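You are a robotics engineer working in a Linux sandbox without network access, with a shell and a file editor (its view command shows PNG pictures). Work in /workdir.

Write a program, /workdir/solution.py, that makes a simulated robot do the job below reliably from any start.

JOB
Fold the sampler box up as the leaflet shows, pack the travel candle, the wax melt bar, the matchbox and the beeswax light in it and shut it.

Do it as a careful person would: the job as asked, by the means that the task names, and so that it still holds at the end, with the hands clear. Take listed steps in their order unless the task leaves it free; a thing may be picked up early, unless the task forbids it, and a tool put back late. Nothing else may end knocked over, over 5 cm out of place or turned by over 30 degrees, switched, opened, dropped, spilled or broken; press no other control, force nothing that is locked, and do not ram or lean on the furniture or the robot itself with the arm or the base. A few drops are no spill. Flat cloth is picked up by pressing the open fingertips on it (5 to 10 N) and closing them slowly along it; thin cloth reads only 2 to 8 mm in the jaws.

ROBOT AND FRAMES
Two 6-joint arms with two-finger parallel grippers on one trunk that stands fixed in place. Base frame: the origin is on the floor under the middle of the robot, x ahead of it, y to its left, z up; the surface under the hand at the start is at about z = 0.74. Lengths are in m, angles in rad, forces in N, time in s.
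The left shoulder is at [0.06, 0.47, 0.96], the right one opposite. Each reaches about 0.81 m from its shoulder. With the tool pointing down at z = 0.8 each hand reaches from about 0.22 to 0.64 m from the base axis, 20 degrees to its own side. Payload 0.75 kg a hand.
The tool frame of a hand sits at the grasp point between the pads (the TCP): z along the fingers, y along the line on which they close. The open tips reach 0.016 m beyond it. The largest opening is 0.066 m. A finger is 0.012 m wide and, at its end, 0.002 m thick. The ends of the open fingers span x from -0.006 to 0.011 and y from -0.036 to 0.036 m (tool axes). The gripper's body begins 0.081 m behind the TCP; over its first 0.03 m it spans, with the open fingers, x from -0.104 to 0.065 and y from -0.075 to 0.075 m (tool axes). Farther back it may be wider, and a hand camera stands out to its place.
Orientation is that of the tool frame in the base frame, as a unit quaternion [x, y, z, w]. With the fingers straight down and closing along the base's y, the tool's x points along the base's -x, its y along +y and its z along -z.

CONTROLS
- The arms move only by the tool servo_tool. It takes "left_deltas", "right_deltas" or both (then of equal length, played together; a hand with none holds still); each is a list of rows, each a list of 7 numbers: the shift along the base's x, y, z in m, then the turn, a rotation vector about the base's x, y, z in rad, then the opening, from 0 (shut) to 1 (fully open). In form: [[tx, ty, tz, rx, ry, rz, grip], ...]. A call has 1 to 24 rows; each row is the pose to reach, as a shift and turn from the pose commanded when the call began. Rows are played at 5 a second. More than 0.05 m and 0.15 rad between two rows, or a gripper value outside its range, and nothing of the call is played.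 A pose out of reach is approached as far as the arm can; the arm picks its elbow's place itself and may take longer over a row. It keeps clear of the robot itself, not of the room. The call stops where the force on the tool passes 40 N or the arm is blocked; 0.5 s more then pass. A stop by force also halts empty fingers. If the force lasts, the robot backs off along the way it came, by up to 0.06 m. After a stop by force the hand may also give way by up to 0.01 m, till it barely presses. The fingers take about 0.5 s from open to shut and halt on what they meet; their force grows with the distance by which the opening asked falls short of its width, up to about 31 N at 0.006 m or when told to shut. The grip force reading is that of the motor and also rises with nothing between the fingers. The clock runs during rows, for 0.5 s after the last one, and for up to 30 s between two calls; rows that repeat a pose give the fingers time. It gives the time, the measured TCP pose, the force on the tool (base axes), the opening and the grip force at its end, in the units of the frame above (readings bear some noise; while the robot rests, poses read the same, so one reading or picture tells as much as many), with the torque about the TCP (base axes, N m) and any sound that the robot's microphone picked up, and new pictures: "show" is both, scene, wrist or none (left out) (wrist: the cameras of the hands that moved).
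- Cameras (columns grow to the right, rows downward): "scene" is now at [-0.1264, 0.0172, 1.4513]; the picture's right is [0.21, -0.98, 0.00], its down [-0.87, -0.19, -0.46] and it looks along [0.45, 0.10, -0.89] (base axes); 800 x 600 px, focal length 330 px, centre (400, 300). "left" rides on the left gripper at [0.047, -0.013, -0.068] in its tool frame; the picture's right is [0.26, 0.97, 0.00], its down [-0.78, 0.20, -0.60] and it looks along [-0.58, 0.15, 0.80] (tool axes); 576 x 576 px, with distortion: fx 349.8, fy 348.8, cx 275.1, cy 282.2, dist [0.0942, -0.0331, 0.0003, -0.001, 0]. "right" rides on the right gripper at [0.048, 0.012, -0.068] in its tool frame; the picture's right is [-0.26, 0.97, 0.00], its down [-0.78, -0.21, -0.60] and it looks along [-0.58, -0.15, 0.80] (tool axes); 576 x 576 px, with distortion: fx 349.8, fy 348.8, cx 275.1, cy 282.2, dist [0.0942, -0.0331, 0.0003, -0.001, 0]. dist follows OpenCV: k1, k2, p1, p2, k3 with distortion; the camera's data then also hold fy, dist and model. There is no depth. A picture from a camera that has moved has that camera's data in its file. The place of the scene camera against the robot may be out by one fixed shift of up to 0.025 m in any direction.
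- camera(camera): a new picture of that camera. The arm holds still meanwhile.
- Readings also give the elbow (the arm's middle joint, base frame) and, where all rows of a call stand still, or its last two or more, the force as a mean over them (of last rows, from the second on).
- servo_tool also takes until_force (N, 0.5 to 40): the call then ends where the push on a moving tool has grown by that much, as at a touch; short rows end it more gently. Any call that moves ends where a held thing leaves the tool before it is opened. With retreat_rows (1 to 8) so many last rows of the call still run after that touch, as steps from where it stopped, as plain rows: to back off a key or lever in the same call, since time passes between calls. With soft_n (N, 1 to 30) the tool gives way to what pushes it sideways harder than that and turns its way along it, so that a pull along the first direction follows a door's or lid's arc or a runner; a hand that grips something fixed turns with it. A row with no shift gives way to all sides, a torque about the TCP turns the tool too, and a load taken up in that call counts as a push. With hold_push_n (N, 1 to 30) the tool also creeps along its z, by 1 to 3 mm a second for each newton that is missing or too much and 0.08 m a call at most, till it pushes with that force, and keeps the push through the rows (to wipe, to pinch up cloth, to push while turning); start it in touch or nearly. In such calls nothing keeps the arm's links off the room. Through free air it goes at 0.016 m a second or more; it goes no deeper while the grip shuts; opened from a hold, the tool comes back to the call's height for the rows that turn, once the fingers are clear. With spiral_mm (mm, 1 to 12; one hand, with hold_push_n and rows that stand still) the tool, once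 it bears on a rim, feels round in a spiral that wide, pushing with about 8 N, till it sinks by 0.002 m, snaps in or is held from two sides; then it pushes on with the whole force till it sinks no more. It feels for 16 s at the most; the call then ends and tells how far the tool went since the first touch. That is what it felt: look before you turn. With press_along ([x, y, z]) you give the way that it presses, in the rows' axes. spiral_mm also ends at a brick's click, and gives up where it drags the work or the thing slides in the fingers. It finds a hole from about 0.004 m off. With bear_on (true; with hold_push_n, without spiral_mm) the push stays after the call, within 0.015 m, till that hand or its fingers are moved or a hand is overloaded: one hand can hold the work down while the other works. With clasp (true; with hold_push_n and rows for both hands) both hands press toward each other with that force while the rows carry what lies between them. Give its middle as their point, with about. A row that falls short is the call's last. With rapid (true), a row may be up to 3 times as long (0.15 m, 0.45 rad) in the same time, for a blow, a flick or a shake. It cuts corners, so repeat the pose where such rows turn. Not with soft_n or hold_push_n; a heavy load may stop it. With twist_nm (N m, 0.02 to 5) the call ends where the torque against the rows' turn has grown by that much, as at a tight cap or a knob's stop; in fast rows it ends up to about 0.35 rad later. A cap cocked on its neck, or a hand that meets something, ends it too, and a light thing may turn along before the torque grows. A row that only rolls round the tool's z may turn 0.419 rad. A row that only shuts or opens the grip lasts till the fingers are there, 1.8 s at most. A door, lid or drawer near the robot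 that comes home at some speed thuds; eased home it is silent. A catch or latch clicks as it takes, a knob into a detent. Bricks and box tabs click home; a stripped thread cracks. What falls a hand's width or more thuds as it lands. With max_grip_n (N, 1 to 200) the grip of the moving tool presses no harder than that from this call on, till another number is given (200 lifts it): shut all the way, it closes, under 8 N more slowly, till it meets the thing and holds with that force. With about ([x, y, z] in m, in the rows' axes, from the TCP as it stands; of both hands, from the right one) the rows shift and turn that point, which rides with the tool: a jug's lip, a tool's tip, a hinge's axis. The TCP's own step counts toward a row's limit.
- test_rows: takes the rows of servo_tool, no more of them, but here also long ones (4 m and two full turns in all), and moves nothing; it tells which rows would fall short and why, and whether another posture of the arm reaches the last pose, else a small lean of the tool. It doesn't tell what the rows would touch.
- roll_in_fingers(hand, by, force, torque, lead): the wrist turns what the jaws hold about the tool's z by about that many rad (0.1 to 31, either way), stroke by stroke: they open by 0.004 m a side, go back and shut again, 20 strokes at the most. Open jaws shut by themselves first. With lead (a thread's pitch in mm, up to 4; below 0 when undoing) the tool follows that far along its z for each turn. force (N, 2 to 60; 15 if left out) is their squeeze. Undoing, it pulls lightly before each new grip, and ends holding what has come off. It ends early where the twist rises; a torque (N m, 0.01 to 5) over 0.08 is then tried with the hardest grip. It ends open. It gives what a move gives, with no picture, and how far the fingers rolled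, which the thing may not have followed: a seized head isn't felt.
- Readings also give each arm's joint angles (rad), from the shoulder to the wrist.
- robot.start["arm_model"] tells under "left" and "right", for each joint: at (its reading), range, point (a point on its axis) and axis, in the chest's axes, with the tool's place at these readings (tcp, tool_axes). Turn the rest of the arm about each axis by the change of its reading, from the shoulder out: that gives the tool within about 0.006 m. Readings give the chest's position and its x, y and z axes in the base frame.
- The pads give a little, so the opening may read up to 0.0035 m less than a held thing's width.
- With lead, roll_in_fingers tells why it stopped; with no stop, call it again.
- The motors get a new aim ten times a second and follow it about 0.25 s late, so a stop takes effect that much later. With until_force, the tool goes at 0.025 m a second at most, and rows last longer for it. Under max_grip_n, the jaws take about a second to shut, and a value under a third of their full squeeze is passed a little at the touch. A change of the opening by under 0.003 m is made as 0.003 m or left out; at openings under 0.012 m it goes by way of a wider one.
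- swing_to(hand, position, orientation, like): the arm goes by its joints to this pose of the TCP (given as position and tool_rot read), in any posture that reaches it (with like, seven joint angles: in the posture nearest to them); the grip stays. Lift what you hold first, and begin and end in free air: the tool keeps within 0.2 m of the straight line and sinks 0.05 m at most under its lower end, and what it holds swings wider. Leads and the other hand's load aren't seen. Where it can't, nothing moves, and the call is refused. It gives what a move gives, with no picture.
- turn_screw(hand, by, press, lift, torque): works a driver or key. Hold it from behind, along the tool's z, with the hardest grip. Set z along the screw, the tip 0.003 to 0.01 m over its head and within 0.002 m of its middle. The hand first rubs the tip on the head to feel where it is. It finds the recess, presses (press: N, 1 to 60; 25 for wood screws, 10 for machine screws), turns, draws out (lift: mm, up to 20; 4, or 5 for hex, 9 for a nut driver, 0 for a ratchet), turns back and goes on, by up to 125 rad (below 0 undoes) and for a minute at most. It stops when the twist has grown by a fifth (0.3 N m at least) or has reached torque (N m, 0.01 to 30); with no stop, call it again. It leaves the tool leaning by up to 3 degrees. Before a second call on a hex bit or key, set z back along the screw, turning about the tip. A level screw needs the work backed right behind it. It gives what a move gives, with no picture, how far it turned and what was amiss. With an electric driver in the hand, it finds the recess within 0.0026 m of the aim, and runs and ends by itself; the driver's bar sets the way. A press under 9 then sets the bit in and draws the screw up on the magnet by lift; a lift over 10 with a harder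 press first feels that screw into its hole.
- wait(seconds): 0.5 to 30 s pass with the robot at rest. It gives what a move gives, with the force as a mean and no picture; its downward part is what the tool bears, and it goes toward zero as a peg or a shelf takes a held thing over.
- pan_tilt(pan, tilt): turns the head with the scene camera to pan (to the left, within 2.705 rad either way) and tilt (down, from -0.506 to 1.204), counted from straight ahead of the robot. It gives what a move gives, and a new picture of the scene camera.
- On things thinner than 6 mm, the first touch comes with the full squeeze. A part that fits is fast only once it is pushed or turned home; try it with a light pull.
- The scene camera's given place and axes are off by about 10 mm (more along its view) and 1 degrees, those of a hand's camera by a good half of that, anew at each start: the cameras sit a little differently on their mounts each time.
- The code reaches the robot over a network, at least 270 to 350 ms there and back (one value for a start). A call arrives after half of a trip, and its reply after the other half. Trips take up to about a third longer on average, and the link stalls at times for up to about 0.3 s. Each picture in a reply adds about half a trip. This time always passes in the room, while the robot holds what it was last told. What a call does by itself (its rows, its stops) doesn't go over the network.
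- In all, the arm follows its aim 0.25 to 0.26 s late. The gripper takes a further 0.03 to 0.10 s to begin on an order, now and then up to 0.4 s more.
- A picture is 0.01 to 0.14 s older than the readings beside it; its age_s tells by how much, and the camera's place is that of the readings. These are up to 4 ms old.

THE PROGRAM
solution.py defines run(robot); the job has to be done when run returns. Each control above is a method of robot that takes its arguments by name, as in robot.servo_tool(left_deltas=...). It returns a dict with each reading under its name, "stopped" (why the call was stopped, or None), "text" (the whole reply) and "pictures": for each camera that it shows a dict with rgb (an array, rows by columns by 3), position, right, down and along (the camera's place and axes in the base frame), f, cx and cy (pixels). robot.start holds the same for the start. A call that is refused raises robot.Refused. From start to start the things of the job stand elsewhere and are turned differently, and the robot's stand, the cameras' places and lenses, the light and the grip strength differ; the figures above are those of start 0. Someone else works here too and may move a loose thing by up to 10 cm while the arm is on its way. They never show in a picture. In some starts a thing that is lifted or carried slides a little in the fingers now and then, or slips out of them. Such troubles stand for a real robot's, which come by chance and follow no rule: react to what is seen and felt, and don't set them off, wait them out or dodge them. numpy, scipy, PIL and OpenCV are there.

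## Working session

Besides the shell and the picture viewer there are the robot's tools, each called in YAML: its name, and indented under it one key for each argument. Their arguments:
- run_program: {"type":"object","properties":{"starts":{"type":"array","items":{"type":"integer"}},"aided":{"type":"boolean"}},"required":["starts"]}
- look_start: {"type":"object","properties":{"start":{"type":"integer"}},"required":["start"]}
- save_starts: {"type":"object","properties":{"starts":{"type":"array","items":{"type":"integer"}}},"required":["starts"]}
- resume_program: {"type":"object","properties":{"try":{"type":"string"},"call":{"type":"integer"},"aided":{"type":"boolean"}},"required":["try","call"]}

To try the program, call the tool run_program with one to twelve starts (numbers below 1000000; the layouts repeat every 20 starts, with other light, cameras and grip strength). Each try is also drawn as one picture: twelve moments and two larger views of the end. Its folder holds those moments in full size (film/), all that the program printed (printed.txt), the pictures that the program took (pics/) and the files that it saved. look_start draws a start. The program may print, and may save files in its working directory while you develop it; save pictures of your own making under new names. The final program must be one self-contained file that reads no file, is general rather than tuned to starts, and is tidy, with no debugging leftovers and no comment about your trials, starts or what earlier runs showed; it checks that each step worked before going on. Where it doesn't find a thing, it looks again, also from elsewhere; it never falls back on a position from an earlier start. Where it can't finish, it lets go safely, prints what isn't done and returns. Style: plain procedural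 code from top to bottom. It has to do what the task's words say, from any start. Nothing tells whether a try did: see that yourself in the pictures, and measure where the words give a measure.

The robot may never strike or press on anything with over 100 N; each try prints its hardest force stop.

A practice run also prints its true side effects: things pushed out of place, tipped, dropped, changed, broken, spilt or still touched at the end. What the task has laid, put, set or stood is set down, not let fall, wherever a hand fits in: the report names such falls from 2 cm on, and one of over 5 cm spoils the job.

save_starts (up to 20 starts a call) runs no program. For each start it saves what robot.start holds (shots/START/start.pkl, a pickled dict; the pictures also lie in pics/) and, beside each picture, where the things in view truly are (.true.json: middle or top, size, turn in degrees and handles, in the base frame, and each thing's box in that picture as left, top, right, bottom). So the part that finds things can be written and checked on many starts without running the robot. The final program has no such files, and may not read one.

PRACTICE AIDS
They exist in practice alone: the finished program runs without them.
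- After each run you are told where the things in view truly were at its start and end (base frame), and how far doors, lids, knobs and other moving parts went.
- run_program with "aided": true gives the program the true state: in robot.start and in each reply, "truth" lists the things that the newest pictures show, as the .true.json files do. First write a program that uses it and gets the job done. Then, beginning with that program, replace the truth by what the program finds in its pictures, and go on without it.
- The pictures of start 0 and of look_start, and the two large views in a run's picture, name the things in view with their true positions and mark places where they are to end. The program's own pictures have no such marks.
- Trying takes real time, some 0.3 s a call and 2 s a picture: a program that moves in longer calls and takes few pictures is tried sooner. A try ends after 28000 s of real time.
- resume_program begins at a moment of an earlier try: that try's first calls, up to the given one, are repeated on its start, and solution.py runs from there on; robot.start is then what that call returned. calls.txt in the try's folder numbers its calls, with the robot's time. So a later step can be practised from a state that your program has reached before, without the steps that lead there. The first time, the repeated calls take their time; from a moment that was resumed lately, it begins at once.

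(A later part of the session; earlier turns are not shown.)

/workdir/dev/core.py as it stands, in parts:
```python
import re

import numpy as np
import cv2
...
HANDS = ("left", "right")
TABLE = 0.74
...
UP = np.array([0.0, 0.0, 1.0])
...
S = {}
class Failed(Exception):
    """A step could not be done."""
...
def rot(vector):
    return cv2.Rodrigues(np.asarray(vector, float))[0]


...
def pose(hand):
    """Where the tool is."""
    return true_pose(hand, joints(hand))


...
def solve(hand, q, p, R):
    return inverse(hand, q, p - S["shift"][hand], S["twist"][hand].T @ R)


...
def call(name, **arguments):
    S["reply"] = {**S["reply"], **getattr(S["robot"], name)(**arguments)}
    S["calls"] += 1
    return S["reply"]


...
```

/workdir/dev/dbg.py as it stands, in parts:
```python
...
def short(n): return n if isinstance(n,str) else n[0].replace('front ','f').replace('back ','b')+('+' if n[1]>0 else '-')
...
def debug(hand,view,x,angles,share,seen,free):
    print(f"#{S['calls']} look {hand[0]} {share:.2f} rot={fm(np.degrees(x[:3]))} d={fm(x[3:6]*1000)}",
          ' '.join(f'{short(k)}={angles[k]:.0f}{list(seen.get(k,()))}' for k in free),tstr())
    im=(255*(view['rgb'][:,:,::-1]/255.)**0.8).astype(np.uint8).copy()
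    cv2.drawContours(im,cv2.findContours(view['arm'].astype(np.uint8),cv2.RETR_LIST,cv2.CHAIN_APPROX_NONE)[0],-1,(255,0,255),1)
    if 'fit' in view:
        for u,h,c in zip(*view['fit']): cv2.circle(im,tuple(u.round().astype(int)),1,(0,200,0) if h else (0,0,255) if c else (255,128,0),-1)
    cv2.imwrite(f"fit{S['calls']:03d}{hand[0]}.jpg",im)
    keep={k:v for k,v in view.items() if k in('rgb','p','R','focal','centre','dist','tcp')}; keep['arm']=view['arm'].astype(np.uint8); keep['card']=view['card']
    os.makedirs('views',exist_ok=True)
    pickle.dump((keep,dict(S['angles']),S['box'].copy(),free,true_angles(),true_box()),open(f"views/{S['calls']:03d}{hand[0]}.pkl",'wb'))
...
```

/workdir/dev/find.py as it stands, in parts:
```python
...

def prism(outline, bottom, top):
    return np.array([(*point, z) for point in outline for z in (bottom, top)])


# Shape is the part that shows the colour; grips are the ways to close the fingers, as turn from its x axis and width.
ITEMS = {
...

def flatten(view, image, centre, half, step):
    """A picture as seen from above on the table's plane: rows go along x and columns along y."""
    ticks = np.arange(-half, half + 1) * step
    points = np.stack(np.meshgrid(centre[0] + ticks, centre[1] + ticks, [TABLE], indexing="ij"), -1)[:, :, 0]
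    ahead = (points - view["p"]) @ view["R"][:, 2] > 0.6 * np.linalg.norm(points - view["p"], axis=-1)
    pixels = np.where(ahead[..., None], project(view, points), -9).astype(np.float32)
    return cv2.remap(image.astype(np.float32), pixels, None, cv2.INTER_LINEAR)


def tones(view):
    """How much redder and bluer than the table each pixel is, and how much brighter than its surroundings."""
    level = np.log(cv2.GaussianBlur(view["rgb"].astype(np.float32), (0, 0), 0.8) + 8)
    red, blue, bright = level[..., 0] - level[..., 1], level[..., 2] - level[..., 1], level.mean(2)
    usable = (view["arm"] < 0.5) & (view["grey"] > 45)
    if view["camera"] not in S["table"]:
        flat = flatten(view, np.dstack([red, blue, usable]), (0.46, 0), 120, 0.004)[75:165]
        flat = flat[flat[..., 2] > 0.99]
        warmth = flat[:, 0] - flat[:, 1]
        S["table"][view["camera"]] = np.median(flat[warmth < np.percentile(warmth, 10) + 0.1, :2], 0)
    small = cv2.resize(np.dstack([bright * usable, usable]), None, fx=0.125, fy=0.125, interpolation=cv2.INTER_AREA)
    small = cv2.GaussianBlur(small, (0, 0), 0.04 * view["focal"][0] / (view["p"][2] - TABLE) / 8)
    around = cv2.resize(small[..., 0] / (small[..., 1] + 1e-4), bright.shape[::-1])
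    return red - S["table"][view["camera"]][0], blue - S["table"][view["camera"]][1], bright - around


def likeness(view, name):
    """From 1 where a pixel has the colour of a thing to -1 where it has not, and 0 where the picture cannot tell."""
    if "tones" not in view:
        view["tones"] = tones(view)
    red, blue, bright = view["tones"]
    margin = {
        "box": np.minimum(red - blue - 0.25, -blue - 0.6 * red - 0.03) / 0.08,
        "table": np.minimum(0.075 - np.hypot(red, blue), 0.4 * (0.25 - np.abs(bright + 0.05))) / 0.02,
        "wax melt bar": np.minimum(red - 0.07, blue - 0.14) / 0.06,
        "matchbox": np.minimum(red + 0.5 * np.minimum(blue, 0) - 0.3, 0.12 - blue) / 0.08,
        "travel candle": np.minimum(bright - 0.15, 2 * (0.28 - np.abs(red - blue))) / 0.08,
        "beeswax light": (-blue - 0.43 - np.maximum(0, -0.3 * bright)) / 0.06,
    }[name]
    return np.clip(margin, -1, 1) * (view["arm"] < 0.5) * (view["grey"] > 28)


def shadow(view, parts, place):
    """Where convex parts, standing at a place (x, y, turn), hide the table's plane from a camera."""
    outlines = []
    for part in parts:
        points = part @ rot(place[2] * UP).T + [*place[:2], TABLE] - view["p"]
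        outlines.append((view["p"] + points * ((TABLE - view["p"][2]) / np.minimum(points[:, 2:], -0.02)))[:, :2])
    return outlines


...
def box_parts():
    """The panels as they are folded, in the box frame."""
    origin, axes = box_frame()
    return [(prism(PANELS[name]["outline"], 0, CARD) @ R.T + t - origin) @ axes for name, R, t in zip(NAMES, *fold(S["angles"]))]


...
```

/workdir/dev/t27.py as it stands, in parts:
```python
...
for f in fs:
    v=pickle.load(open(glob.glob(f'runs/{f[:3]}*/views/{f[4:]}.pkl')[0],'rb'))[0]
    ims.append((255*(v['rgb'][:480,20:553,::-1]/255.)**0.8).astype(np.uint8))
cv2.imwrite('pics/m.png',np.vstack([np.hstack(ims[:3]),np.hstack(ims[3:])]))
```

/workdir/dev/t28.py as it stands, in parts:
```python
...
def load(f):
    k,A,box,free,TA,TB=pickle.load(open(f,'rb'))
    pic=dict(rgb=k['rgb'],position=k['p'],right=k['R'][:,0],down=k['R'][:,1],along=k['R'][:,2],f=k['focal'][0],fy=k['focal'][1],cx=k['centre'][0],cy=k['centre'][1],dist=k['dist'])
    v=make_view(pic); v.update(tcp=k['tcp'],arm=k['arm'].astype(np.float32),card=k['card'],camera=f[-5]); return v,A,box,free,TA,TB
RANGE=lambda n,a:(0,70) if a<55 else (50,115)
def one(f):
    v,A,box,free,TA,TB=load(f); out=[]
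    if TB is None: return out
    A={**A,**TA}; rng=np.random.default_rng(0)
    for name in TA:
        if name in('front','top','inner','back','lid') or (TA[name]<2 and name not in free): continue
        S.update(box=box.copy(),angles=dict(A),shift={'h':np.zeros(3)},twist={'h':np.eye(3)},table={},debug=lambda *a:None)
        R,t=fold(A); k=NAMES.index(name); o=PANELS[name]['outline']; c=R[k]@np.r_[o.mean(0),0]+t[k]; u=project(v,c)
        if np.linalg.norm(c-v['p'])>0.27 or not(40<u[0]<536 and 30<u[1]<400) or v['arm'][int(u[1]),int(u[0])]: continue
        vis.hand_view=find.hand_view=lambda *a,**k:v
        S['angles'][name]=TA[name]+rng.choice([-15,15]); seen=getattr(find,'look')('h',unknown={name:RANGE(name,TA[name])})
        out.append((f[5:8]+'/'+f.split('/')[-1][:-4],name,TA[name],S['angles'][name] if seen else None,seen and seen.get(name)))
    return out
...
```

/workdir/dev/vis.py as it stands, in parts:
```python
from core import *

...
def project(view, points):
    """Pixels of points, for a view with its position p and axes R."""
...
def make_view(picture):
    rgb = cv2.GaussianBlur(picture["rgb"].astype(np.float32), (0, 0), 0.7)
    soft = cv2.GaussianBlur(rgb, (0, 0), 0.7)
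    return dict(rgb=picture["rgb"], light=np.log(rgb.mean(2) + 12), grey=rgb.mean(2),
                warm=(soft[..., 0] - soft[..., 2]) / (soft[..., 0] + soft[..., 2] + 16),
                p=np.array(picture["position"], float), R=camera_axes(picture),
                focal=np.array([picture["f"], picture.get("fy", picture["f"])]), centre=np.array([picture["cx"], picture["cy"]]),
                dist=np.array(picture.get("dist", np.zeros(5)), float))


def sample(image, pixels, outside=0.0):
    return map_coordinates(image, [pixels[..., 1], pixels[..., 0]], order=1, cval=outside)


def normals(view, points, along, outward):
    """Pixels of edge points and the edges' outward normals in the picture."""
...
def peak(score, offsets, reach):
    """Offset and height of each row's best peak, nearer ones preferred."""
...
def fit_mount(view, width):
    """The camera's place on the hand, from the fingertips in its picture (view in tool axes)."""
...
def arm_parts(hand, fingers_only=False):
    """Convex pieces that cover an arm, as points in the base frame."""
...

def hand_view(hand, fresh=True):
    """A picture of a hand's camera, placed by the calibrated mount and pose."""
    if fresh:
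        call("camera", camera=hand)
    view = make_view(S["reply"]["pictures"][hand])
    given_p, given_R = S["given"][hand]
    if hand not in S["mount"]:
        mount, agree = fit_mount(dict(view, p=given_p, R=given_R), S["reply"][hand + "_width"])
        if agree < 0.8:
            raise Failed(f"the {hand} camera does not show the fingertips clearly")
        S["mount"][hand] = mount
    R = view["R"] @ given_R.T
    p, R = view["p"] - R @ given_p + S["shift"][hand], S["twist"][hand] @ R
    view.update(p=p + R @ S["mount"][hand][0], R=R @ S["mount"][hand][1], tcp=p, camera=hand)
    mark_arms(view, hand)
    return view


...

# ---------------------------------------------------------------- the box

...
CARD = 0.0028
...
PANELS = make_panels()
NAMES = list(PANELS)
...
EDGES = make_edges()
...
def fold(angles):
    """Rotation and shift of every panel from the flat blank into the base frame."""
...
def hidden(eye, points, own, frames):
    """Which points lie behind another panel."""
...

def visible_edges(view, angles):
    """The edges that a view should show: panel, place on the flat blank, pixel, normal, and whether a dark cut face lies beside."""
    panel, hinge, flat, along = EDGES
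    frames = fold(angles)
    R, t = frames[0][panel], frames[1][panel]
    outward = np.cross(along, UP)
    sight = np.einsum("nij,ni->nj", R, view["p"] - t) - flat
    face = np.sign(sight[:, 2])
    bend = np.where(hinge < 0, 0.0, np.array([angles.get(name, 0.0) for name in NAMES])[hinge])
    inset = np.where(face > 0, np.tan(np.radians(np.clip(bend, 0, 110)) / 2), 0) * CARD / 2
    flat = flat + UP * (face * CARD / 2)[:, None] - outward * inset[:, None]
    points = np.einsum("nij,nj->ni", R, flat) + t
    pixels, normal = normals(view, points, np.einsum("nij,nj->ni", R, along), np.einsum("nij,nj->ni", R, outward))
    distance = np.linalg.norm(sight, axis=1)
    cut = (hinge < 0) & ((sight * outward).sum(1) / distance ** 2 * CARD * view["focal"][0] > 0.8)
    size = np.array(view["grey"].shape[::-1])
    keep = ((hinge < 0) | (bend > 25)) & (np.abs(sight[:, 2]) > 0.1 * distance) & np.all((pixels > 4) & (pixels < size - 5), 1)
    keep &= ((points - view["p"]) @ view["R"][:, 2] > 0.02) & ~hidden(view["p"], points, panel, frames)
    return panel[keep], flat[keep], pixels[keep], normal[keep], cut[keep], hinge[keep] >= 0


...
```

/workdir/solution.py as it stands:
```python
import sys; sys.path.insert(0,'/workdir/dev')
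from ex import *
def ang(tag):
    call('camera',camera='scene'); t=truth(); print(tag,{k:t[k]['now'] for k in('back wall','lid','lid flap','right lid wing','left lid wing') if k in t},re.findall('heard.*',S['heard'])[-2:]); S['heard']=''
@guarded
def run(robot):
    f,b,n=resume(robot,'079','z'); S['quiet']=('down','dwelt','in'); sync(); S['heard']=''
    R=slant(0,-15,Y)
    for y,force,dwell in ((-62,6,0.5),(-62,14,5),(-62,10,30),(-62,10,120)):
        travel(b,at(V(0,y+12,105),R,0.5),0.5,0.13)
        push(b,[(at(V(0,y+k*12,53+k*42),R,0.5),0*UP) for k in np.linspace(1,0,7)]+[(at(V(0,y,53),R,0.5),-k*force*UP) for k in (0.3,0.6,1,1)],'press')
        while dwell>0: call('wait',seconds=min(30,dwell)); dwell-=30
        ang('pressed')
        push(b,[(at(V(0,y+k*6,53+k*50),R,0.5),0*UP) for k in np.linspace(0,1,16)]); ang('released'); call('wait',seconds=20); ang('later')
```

```bash
cd /workdir; mkdir -p dev/old; cp dev/vis.py dev/find.py dev/act.py dev/items.py dev/core.py dev/old/; python3 - <<'EOF'
v=open('dev/vis.py').read(); f=open('dev/find.py').read()
def cut(s,a,b): return s[s.index(a):s.index(b)] if b else s[s.index(a):]
cam=cut(v,'from core import','# ---------------------------------------------------------------- the box')
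cam=cam.replace('''    soft = cv2.GaussianBlur(rgb, (0, 0), 0.7)
''','').replace('''                warm=(soft[..., 0] - soft[..., 2]) / (soft[..., 0] + soft[..., 2] + 16),
''','')
cam=cam[:cam.index('def hand_view')]+'''def flatten(view, image, centre, half, step):
    """A picture as seen from above on the table's plane: rows go along x and columns along y."""
    ticks = np.arange(-half, half + 1) * step
    points = np.stack(np.meshgrid(centre[0] + ticks, centre[1] + ticks, [TABLE], indexing="ij"), -1)[:, :, 0]
    ahead = (points - view["p"]) @ view["R"][:, 2] > 0.6 * np.linalg.norm(points - view["p"], axis=-1)
    pixels = np.where(ahead[..., None], project(view, points), -9).astype(np.float32)
    return cv2.remap(image.astype(np.float32), pixels, None, cv2.INTER_LINEAR)


def mark_arms(view, camera):
    """Note where the robot covers the picture."""
    mask = np.zeros(view["grey"].shape, np.uint8)
    for hand in HANDS:
        for points in arm_parts(hand, hand == camera):
            depth = (points - view["p"]) @ view["R"][:, 2]
            if (depth > 0.006).sum() > 2:
                outline = cv2.convexHull(np.clip(project(view, points[depth > 0.006]), -9000, 9000).astype(np.int32))
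                cv2.fillConvexPoly(mask, outline, 1)
                margin = 4 if hand == camera else 3 + 0.008 * view["focal"][0] / max(depth.mean(), 0.08)
                cv2.polylines(mask, [outline], True, 1, int(2 * margin))
    view["arm"] = mask.astype(np.float32)


def add_tones(view, camera):
    """Note how much redder and bluer than the table each pixel is, and how much brighter than its surroundings."""
    level = np.log(cv2.GaussianBlur(view["rgb"].astype(np.float32), (0, 0), 0.9) + 8)
    red, blue, bright = level[..., 0] - level[..., 1], level[..., 2] - level[..., 1], level.mean(2)
    usable = (view["arm"] < 0.5) & (view["grey"] > 45)
    if camera not in S["table"]:
        flat = flatten(view, np.dstack([red, blue, usable]), (0.46, 0), 120, 0.004)[75:165]
        flat = flat[flat[..., 2] > 0.99]
        warmth = flat[:, 0] - flat[:, 1]
        S["table"][camera] = np.median(flat[warmth < np.percentile(warmth, 10) + 0.1, :2], 0)
    small = cv2.resize(np.dstack([bright * usable, usable]), None, fx=0.125, fy=0.125, interpolation=cv2.INTER_AREA)
    small = cv2.GaussianBlur(small, (0, 0), 0.005 * view["focal"][0] / (view["p"][2] - TABLE))
    around = cv2.resize(small[..., 0] / (small[..., 1] + 1e-4), bright.shape[::-1])
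    view.update(red=red - S["table"][camera][0], blue=blue - S["table"][camera][1], bright=bright - around)
    view["warm"] = view["red"] - view["blue"]


def likeness(view, name):
    """From 1 where a pixel has the colour of a thing to -1 where it has not, and 0 where the picture cannot tell."""
    red, blue, bright = view["red"], view["blue"], view["bright"]
    margin = {
        "box": np.minimum(red - blue - 0.25, -blue - 0.6 * red - 0.03) / 0.08,
        "table": np.minimum(0.075 - np.hypot(red, blue), 0.4 * (0.25 - np.abs(bright + 0.05))) / 0.02,
        "wax melt bar": np.minimum(red - 0.07, blue - 0.14) / 0.06,
        "matchbox": np.minimum(red + 0.5 * np.minimum(blue, 0) - 0.3, 0.12 - blue) / 0.08,
        "travel candle": np.minimum(bright - 0.15, 2 * (0.28 - np.abs(red - blue))) / 0.08,
        "beeswax light": (-blue - 0.43 - np.maximum(0, -0.3 * bright)) / 0.06,
    }[name]
    return np.clip(margin, -1, 1) * (view["arm"] < 0.5) * (view["grey"] > 28)


def corrected(view, x):
    """A view turned about its tool and shifted."""
    pivot, R = view.get("tcp", view["p"]), rot(x[:3])
    return dict(view, p=pivot + x[3:6] + R @ (view["p"] - pivot), R=R @ view["R"])


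def hand_view(hand):
    """A picture of a hand's camera, placed by the calibrated mount and pose."""
    view = make_view(call("camera", camera=hand)["pictures"][hand])
    given_p, given_R = S["given"][hand]
    if hand not in S["mount"]:
        mount, agree = fit_mount(dict(view, p=given_p, R=given_R), S["reply"][hand + "_width"])
        if agree < 0.8:
            raise Failed(f"the {hand} camera does not show the fingertips clearly")
        S["mount"][hand] = mount
    R = view["R"] @ given_R.T
    p, R = view["p"] - R @ given_p + S["shift"][hand], S["twist"][hand] @ R
    view.update(p=p + R @ S["mount"][hand][0], R=R @ S["mount"][hand][1], tcp=p)
    mark_arms(view, hand)
    add_tones(view, hand)
    return view


def scene_view():
    view = corrected(make_view(call("camera", camera="scene")["pictures"]["scene"]), S["scene"])
    mark_arms(view, "scene")
    add_tones(view, "scene")
    return view


'''
box=cut(v,'# ---------------------------------------------------------------- the box','def visible_edges')
box+='''def visible_edges(view, angles, panels=None):
    """The edges that a view should show. The fluted cut faces, which run along y in the blank, count as dark lines."""
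    panel, hinge, flat, along = [part if panels is None else part[np.isin(EDGES[0], panels)] for part in EDGES]
    frames = fold(angles)
    outward = np.cross(along, UP)
    sight = np.einsum("nij,ni->nj", frames[0][panel], view["p"] - frames[1][panel]) - flat
    distance, face = np.linalg.norm(sight, axis=1), np.sign(sight[:, 2])
    bend = np.where(hinge < 0, 0.0, np.array([angles.get(name, 0.0) for name in NAMES])[hinge])
    width = (hinge < 0) * (sight * outward).sum(1) / distance ** 2 * CARD * view["focal"][0]
    cut, fluted, broad = width > 0.8, np.abs(along[:, 1]) > 0.6, np.abs(sight[:, 2]) > 0.1 * distance
    line = cut & fluted & (width > 2.5)
    inset = np.where(face > 0, np.tan(np.radians(np.clip(bend, 0, 110)) / 2), 0)
    depth = np.where(line, 0, np.where(cut & ~fluted, -face, face))
    flat = flat + (UP * depth[:, None] - outward * inset[:, None]) * CARD / 2
    outward = np.where(cut[:, None], -face[:, None] * UP, outward)
    points, along, outward = [np.einsum("nij,nj->ni", frames[0][panel], part) for part in (flat, along, outward)]
    points = points + frames[1][panel]
    pixels, normal = normals(view, points, along, outward)
    keep = ((hinge < 0) | (bend > 25)) & (broad | cut) & np.all((pixels > 4) & (pixels < np.array(view["grey"].shape[::-1]) - 5), 1)
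    keep &= ((points - view["p"]) @ view["R"][:, 2] > 0.02) & (sample(view["arm"], pixels, 1.0) < 0.5)
    keep[keep] = ~hidden(view["p"], points[keep], panel[keep], frames)
    edges = dict(panel=panel, flat=flat, pixel=pixels, normal=normal, crease=hinge >= 0, dark=cut & fluted, line=line * width)
    return {key: value[keep] for key, value in edges.items()}


def edge_score(view, edges, offsets):
    """How much the picture looks like each edge, at some offsets across it."""
    normal, width = edges["normal"][:, None], edges["line"][:, None, None]
    pixels = edges["pixel"][:, None] + normal * offsets[:, None]
    step = sample(view["light"], pixels - normal, 4.5) - sample(view["light"], pixels + normal, 4.5)
    warm = sample(view["warm"], pixels - 2 * normal)
    score = np.where(edges["dark"][:, None], step, np.abs(step)) + 1.35 * np.maximum(warm - sample(view["warm"], pixels + 2 * normal), 0)
    run = normal[..., ::-1] * [1, -1] * width
    middle, *sides = [np.mean([sample(view["light"], pixels + across * normal + k * run, 4.5) for k in (-0.6, -0.3, 0, 0.3, 0.6)], 0)
                      for across in (0, 0.5 * width + 1, -0.5 * width - 1)]
    ridge = 0.7 * np.minimum(*sides) + 0.3 * np.maximum(*sides) - middle
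    score = np.where(width[..., 0] > 0, ridge * (sample(view["warm"], pixels) > 0.12), score * (warm > 0.18))
    return score * (sample(view["arm"], pixels + normal, 1.0) < 0.5)


def fit_box(view, known, free, start, slack, reaches, panels=None):
    """Fit the view's pose and some hinge angles to the card's edges.

    Returns the correction of the view (turn about the tool, shift), the angles, and each panel's edge points: found, expected."""
    prior = np.r_[0.01, 0.01, 0.01 + 3 * slack[1], slack[1], slack[1], slack[0], [10.0] * len(free)]

    def unpack(x):
        return corrected(view, x), {**known, **{name: known.get(name, 0.0) + change for name, change in zip(free, x[6:])}}

    x = np.r_[start[:6], np.zeros(len(free))]
    for reach in reaches:
        edges = visible_edges(*unpack(x), panels)
        panel, normal = edges["panel"], edges["normal"]
        if len(panel) < 12:
            return x, dict(known), np.zeros((len(NAMES), 2))
        offsets = np.arange(-reach - 1, reach + 1.1, 0.5)
        offset, height = peak(edge_score(view, edges, offsets), offsets, reach)
        found = edges["pixel"] + normal * offset[:, None]
        weight = np.clip((height - 0.05) / 0.15, 0, 1) * np.where(edges["crease"], 0.4, 1.0)

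        def misfit(x):
            moved, angles = unpack(x)
            R, t = fold(angles)
            return ((project(moved, np.einsum("nij,nj->ni", R[panel], edges["flat"]) + t[panel]) - found) * normal).sum(1)

        for _ in range(4):
            error = misfit(x)
            jac = np.stack([(misfit(x + d) - error) / 0.01 for d in np.diag(prior) * 0.01], 1)
            w = weight / (1 + (error / (0.3 * reach)) ** 2) / (0.6 * reach) ** 2
            x = x - prior * np.linalg.solve(jac.T @ (jac * w[:, None]) + np.eye(len(x)), jac.T @ (w * error) + x / prior)
    hit = (weight > 0) & (np.abs(misfit(x)) < 1.2 + 0.15 * edges["line"])
    view["fit"] = (edges["pixel"], hit, ~edges["crease"])  # dev
    counts = [np.bincount(panel[use], minlength=len(NAMES)) for use in (hit & ~edges["crease"], ~edges["crease"])]
    return x, unpack(x)[1], np.stack(counts, 1)


def family(names):
    """Indices of these panels and of all that hang on them."""
    found = []
    for index, name in enumerate(NAMES):
        if name in names or (index and NAMES.index(PANELS[name]["parent"]) in found):
            found.append(index)
    return found


def prism(outline, bottom, top):
    return np.array([(*point, z) for point in outline for z in (bottom, top)])


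def panel_corners(angles):
    return [prism(PANELS[name]["outline"], 0, CARD) @ R.T + t for name, R, t in zip(NAMES, *fold(angles))]


def agreement(view, card, angles, panels):
    """How well some panels explain the picture: their edges, and the card's colour in their silhouette."""
    edges = visible_edges(view, angles, panels)
    found = np.clip((edge_score(view, edges, np.arange(-2.0, 2.1)).max(1, initial=0) - 0.05) / 0.15, 0, 1)
    covered = np.zeros(card.shape, np.uint8)
    for corners in panel_corners(angles):
        if ((corners - view["p"]) @ view["R"][:, 2]).min() > 0.02:
            cv2.fillConvexPoly(covered, cv2.convexHull(np.round(4 * project(view, corners) - 6).astype(np.int32)), 1, shift=4)
    return ((found - 0.3) * np.where(edges["crease"], 0.4, 1.0)).sum() + 0.15 * card[covered > 0].sum()


def scan_angles(view, angles, unknown):
    """The angles of some hinges, each within a range, that explain the picture best."""
    card = cv2.resize(likeness(view, "box").astype(np.float32), None, fx=0.25, fy=0.25, interpolation=cv2.INTER_AREA)
    angles = dict(angles)
    chains = [[name for name in unknown if NAMES.index(name) in family([root])] for root in unknown]
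    for chain in [chain for chain in chains if not any(set(chain) < set(other) for other in chains)]:
        def vote(trial):
            return agreement(view, card, {**angles, **dict(zip(chain, trial))}, family(chain))

        step = (2.0, 5.0, 9.0)[len(chain) - 1]
        trials = sorted(product(*[np.arange(unknown[name][0], unknown[name][1] + 0.1, step) for name in chain]), key=vote)[-4:]
        while step > 2:
            step /= 2
            trials = [max(trial + step * np.array(list(product((-1, 0, 1), repeat=len(chain)))), key=vote) for trial in trials]
        angles.update(zip(chain, max(trials, key=vote)))
    return angles


def share_found(counts):
    return counts[:, 0].sum() / max(counts[:, 1].sum(), 30)


def read_box(hand, view, unknown=None, free=(), first=False):
    """Correct the box's place and angles and the hand's pose from a view; tells whether it shows them well enough.

    Unknown gives the range to search for hinges that may stand anywhere; free names those that are roughly known."""
    unknown = unknown or {}
    slack, reaches = ((0.015, 0.015), (30, 22, 15, 10, 6, 4, 3, 2)) if first else ((0.004, 0.01), (24, 16, 10, 6, 4, 3, 2))
    x, angles, counts = fit_box(view, S["angles"], (), np.zeros(6), slack, reaches, np.setdiff1d(range(len(NAMES)), family(unknown)))
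    free = list(unknown) + list(free)
    if free:
        x, angles, counts = fit_box(view, scan_angles(corrected(view, x), angles, unknown), free, x, slack, (8, 5, 3, 2))
    S["debug"](hand, view, x, angles, share_found(counts), counts, free)  # dev
    if share_found(counts) < 0.5 or any(counts[family([name]), 0].sum() < 8 for name in unknown):
        return False
    twist, move_by = x[:3] * [1, 1, 0], x[3:6] * UP
    S["box"] = np.r_[view["tcp"][:2] + rot(-x[2] * UP)[:2, :2] @ (S["box"][:2] - view["tcp"][:2] - x[3:5]), S["box"][2] - x[2]]
    S["angles"], S["shift"][hand], S["twist"][hand] = angles, S["shift"][hand] + move_by, rot(twist) @ S["twist"][hand]
    return True


def look(hand, unknown=None, free=()):
    return read_box(hand, hand_view(hand), unknown, free)
'''
open('dev/vis.py','w').write(cam+box)
f=f.replace(cut(f,'def prism','# Shape is'),'').replace(cut(f,'def flatten','def shadow'),'')
f=f.replace('''    return [(prism(PANELS[name]["outline"], 0, CARD) @ R.T + t - origin) @ axes for name, R, t in zip(NAMES, *fold(S["angles"]))]''','''    return [(corners - origin) @ axes for corners in panel_corners(S["angles"])]''')
open('dev/find.py','w').write(f)
c=open('dev/core.py').read().replace('import re\n','import re\nfrom itertools import product\n'); open('dev/core.py','w').write(c)
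d=open('dev/dbg.py').read().replace("{list(seen.get(k,()))}","{seen[family([k])].sum(0).astype(int).tolist()}").replace("; keep['card']=view['card']","; keep['table']=S['table'].get(hand)"); open('dev/dbg.py','w').write(d)
t=open('dev/t28.py').read().replace(",card=k['card'],camera=f[-5]); return","); S['table']={'h':k['table']} if k.get('table') is not None else {}; add_tones(v,'h'); return").replace("table={},debug=lambda *a:None","debug=lambda *a:S.update(cnt=a[5])").replace("seen and seen.get(name)","S['cnt'][k].tolist()")
open('dev/t28.py','w').write(t)
EOF
OMP_NUM_THREADS=1 python3 dev/t28.py
```

```text
('back ear', True) 5 none 0 bias -0.9 p50/90 [0.9 1.9] 
('flap', False) 5 none 0 bias 0.2 p50/90 [0.6 2.3] 
('flap', True) 16 none 0 bias -2.2 p50/90 [2.3 4.3] 070/578r:92>88[36, 53] 072/516r:99>95[42, 46] 073/585r:95>105[21, 71]
('front ear', True) 84 none 8 bias -3.5 p50/90 [3.7 5.3] 035/294l:75>71[33, 51] 036/307l:75>71[29, 35] 036/307l:75>72[39, 51] 044/296l:75>72[33, 41] 044/311l:75>71[34, 43] 045/296l:75>72[33, 41] 046/296l:75>72[33, 41] 047/339l:75>81[8, 17] 052/385l:75>71[31, 44] 052/397l:76>80[24, 51] 052/419l:75>71[30, 42] 052/419l:76>72[37, 51] 052/428l:75>70[32, 43] 052/437l:75>71[32, 41] 052/437l:76>72[34, 51] 053/387l:75>71[32, 45] 053/398l:75>71[35, 47] 053/409l:75>72[34, 45] 053/418l:76>72[31, 45] 057/387l:75>71[31, 45] 057/398l:75>71[30, 43] 057/398l:76>72[34, 51] 057/406l:75>71[32, 41] 057/406l:76>72[35, 51] 057/417l:75>71[27, 43] 057/417l:76>72[35, 51] 058/398l:75>71[26, 44] 058/398l:76>71[35, 51] 058/408l:75>70[35, 43] 058/408l:76>71[37, 51] 058/419l:75>70[29, 42] 058/419l:76>72[36, 51] 058/429l:75>65[14, 43] 058/429l:76>66[26, 51] 060/397l:75>70[25, 43] 060/397l:76>71[39, 51] 061/394l:75>69[16, 44] 064/330l:87>94[13, 33] 064/367l:80>76[35, 42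] 064/378l:80>75[31, 45] 064/388l:80>73[27, 43] 070/434l:90>85[8, 26] 070/434l:90>85[10, 14] 078/614r:90>96[13, 30]
('side', False) 17 none 0 bias 0.3 p50/90 [ 0.5 18.7] 028/078r:47>27[13, 13] 029/078r:47>28[14, 14] 030/078r:47>27[13, 13]
('side', True) 25 none 4 bias -0.4 p50/90 [0.6 3.5] 053/380r:86>83[18, 18] 057/380r:86>82[18, 18] 064/371r:88>84[11, 12]
('wing', False) 14 none 0 bias -0.6 p50/90 [0.8 1.3] 
('wing', True) 7 none 0 bias -0.6 p50/90 [0.6 1.8] 
27.797937631607056
```

```bash
cd /workdir; cat > dev/t29.py <<'EOF'
import sys; sys.path.insert(0,'dev')
from t28 import *
ims=[]
for f in sys.argv[1:]:
    v,A,box,free,TA,TB=load(glob.glob(f'runs/{f[:3]}*/views/{f[4:]}.pkl')[0]); A={**A,**TA}; S['box']=box; print({short(k):round(a) for k,a in A.items()},[short(k) for k in TA])
    x,_,c=fit_box(v,A,(),np.zeros(6),(0.004,0.01),(24,16,10,6,4,3,2),[0,1,2,3,4,5,6,7,11]); e=visible_edges(corrected(v,x),A)
    im=cv2.resize((255*(v['rgb'][:,:,::-1]/255.)**0.7).astype(np.uint8),None,fx=2,fy=2,interpolation=cv2.INTER_CUBIC)
    for u,l in zip(e['pixel'],e['line']): cv2.circle(im,tuple((2*u+0.5).round().astype(int)),1,(0,0,255) if l else (0,255,0),-1)
    c=project(v,panel_corners(A)[NAMES.index(('front ear',1))].mean(0)); cx,cy=np.clip(2*c,[330,250],[820,900]).astype(int); ims.append(im[cy-250:cy+250,cx-330:cx+330])
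cv2.imwrite('pics/m.png',np.hstack(ims))
EOF
python3 dev/t29.py 064/378l 058/408l
```

```text
{'side+': 88, 'front': 0, 'top': 0, 'inner': 0, 'back': 0, 'fear+': 80, 'bear+': 81, 'side-': 92, 'fear-': 87, 'bear-': 86, 'lid': 0, 'flap': 0, 'wing+': 0, 'wing-': 0} ['front', 'inner', 'back', 'lid', 'side+', 'fear+', 'bear+', 'side-', 'fear-', 'bear-']
{'side+': 90, 'front': 0, 'top': 0, 'inner': 1, 'back': 0, 'fear+': 75, 'bear+': 71, 'side-': 91, 'fear-': 76, 'bear-': 71, 'lid': 0, 'flap': 0, 'wing+': 0, 'wing-': 0} ['front', 'inner', 'back', 'lid', 'side+', 'fear+', 'bear+', 'side-', 'fear-', 'bear-']
```

View /workdir/pics/m.png

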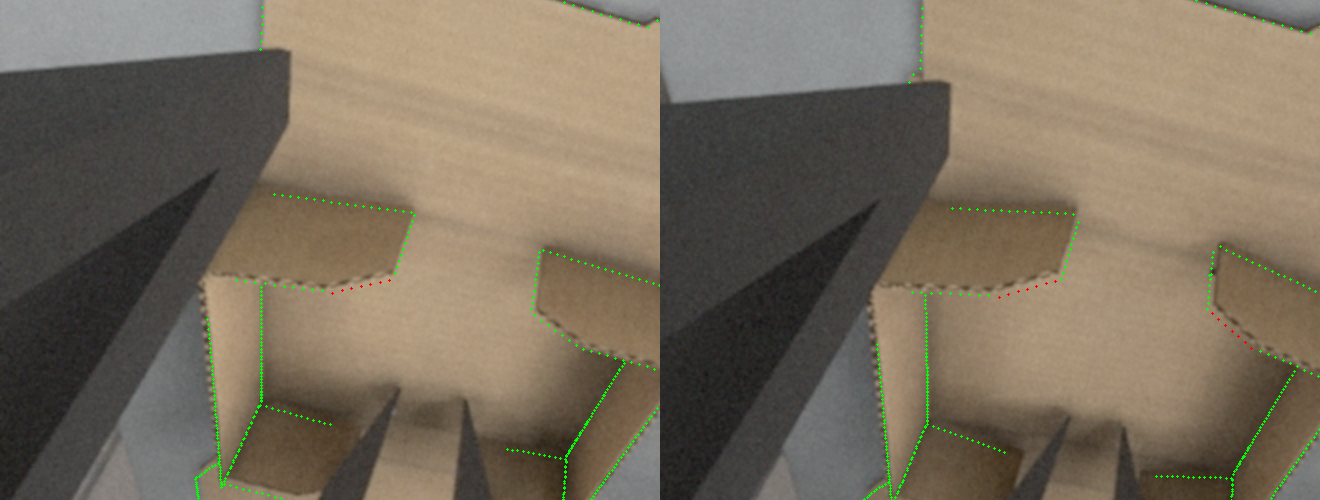

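```bash
cd /workdir; cat runs/049_start2/solution.py; echo ----; cat runs/072_start2/solution.py; grep -h "stopped" runs/0[5-7]*/printed.txt | sort | uniq -c | sort -rn | head; grep -h "heard" runs/069*/printed.txt | cut -c1-250
```

```text
import sys; sys.path.insert(0,'/workdir/dev')
from ex import *
import act
@guarded
def run(robot):
    f,b,n=resume(robot,'032','a'); S['quiet']=('down','in'); sync()
    print(S['holding'].keys()); let_go(); park(f,b); sync()
    s=n; name=('side',s)
    hold(f,V(-45*s,-5,2.8),lean(92,26),12)
    travel(b,at(V(105*s,100,80),slant(-8*s,-18,Y)),1); look(b,free=[name]); sync()
    old=act.press_on
    for secs,extra in ((30,0),(0,6),(90,3)):
        def po(hand,where,force,rounds=2,tag=''):
            for k in range(2 if extra>4 else 1): push(hand,[(where,force-(k+1)*extra*UP)]*2,'on')
            for k in range(secs//30): call('wait',seconds=30)
            peek('held')
        act.press_on=po
        sweep(b,name,V(136*s,25,0),slant(-8*s,-18,Y),140); sync(); print(secs,extra,S['angles'][name])
        call('wait',seconds=20); sync(); print('later',S['angles'][name])
----
import sys; sys.path.insert(0,'/workdir/dev')
from ex import *
def fold_flat(hand,name,edge,R,R2,view,end=152,pend=80,over=20,press=1):
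    for k in range(6):
        travel(hand,view,1); look(hand,unknown={name:(0,70)} if k else None); sync()
        if S['angles'].get(name,0)>=28: break
        pry(hand,name,edge,R,{name:pend},over,0.5,8.5 if S['angles'].get(name,0)<2 else 6.5)
    sweep(hand,name,edge,R2,end,press,4); travel(hand,view,1); look(hand,unknown={name:(20,110)}); sync()
@guarded
def run(robot):
    f,b,n=resume(robot,'070','a'); S['quiet']=('down','dwelt','in'); sync()
    hold(b,V(-45*n,235,2.8),lean(-90,32),15)
    R=slant(-8*n,20,-Y)
    fold_flat(f,('wing',n),V(123.3*n,205,0),R,R,at(V(95*n,130,90),R))
    park(f); let_go(); park(b)
    hold(f,V(30*n,195,2.8),lean(270,-32),15,0.6)
    fold_flat(b,'flap',V(-10*n,324.9,0),slant(0,-10,n*X),slant(0,-30,n*X),at(V(-20*n,370,80),slant(0,-25,Y)),end=166,pend=70,over=0,press=2)
    R=slant(8*n,-25,Y)
    fold_flat(b,('wing',-n),V(-123.3*n,225,0),R,slant(0,-25,Y),at(V(-95*n,310,80),R),end=146)
    park(b); let_go(); park(f); save('d')
      2 stopped: stopped in row 4 (left hand): the held thing left the tool; the commanded pose is now the measured one
      1 stopped: stopped in row 9 (right hand): the force on the tool passed its limit 
      1 stopped: stopped in row 7 (left hand): the force on the tool passed its limit at 40 N (the readings are from after the stop); the commanded pose is now the measured one
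      1 stopped: stopped in row 6 (left hand): the held thing left the tool; the commanded pose is now the measured one
      1 stopped: stopped in row 6 (left hand): the arm was blocked (hand on something outside); the commanded pose is now the measured one
      1 stopped: stopped in row 3 (left hand): the held thing left the tool; the commanded pose is now the measured one
      1 stopped: stopped in row 3 (left hand): the held thing left the tool; the comman
      1 stopped: stopped in row 2 (left hand): the force on the tool passed its limit at 48 N (the readings are from after the stop); the commanded pose is now the measured one
      1 stopped: stopped in row 1 (left hand): the held thing left the tool; the commanded pose is now the measured one
#426 roll l tip=(6.0 -82.3 3.7) miss=(-3.6 6.5 10.9) F=(-5 5 16) w=9.2 ['heard: click, click'] TRUE top=81 inner=99 box=(417 -21 1) 179
```

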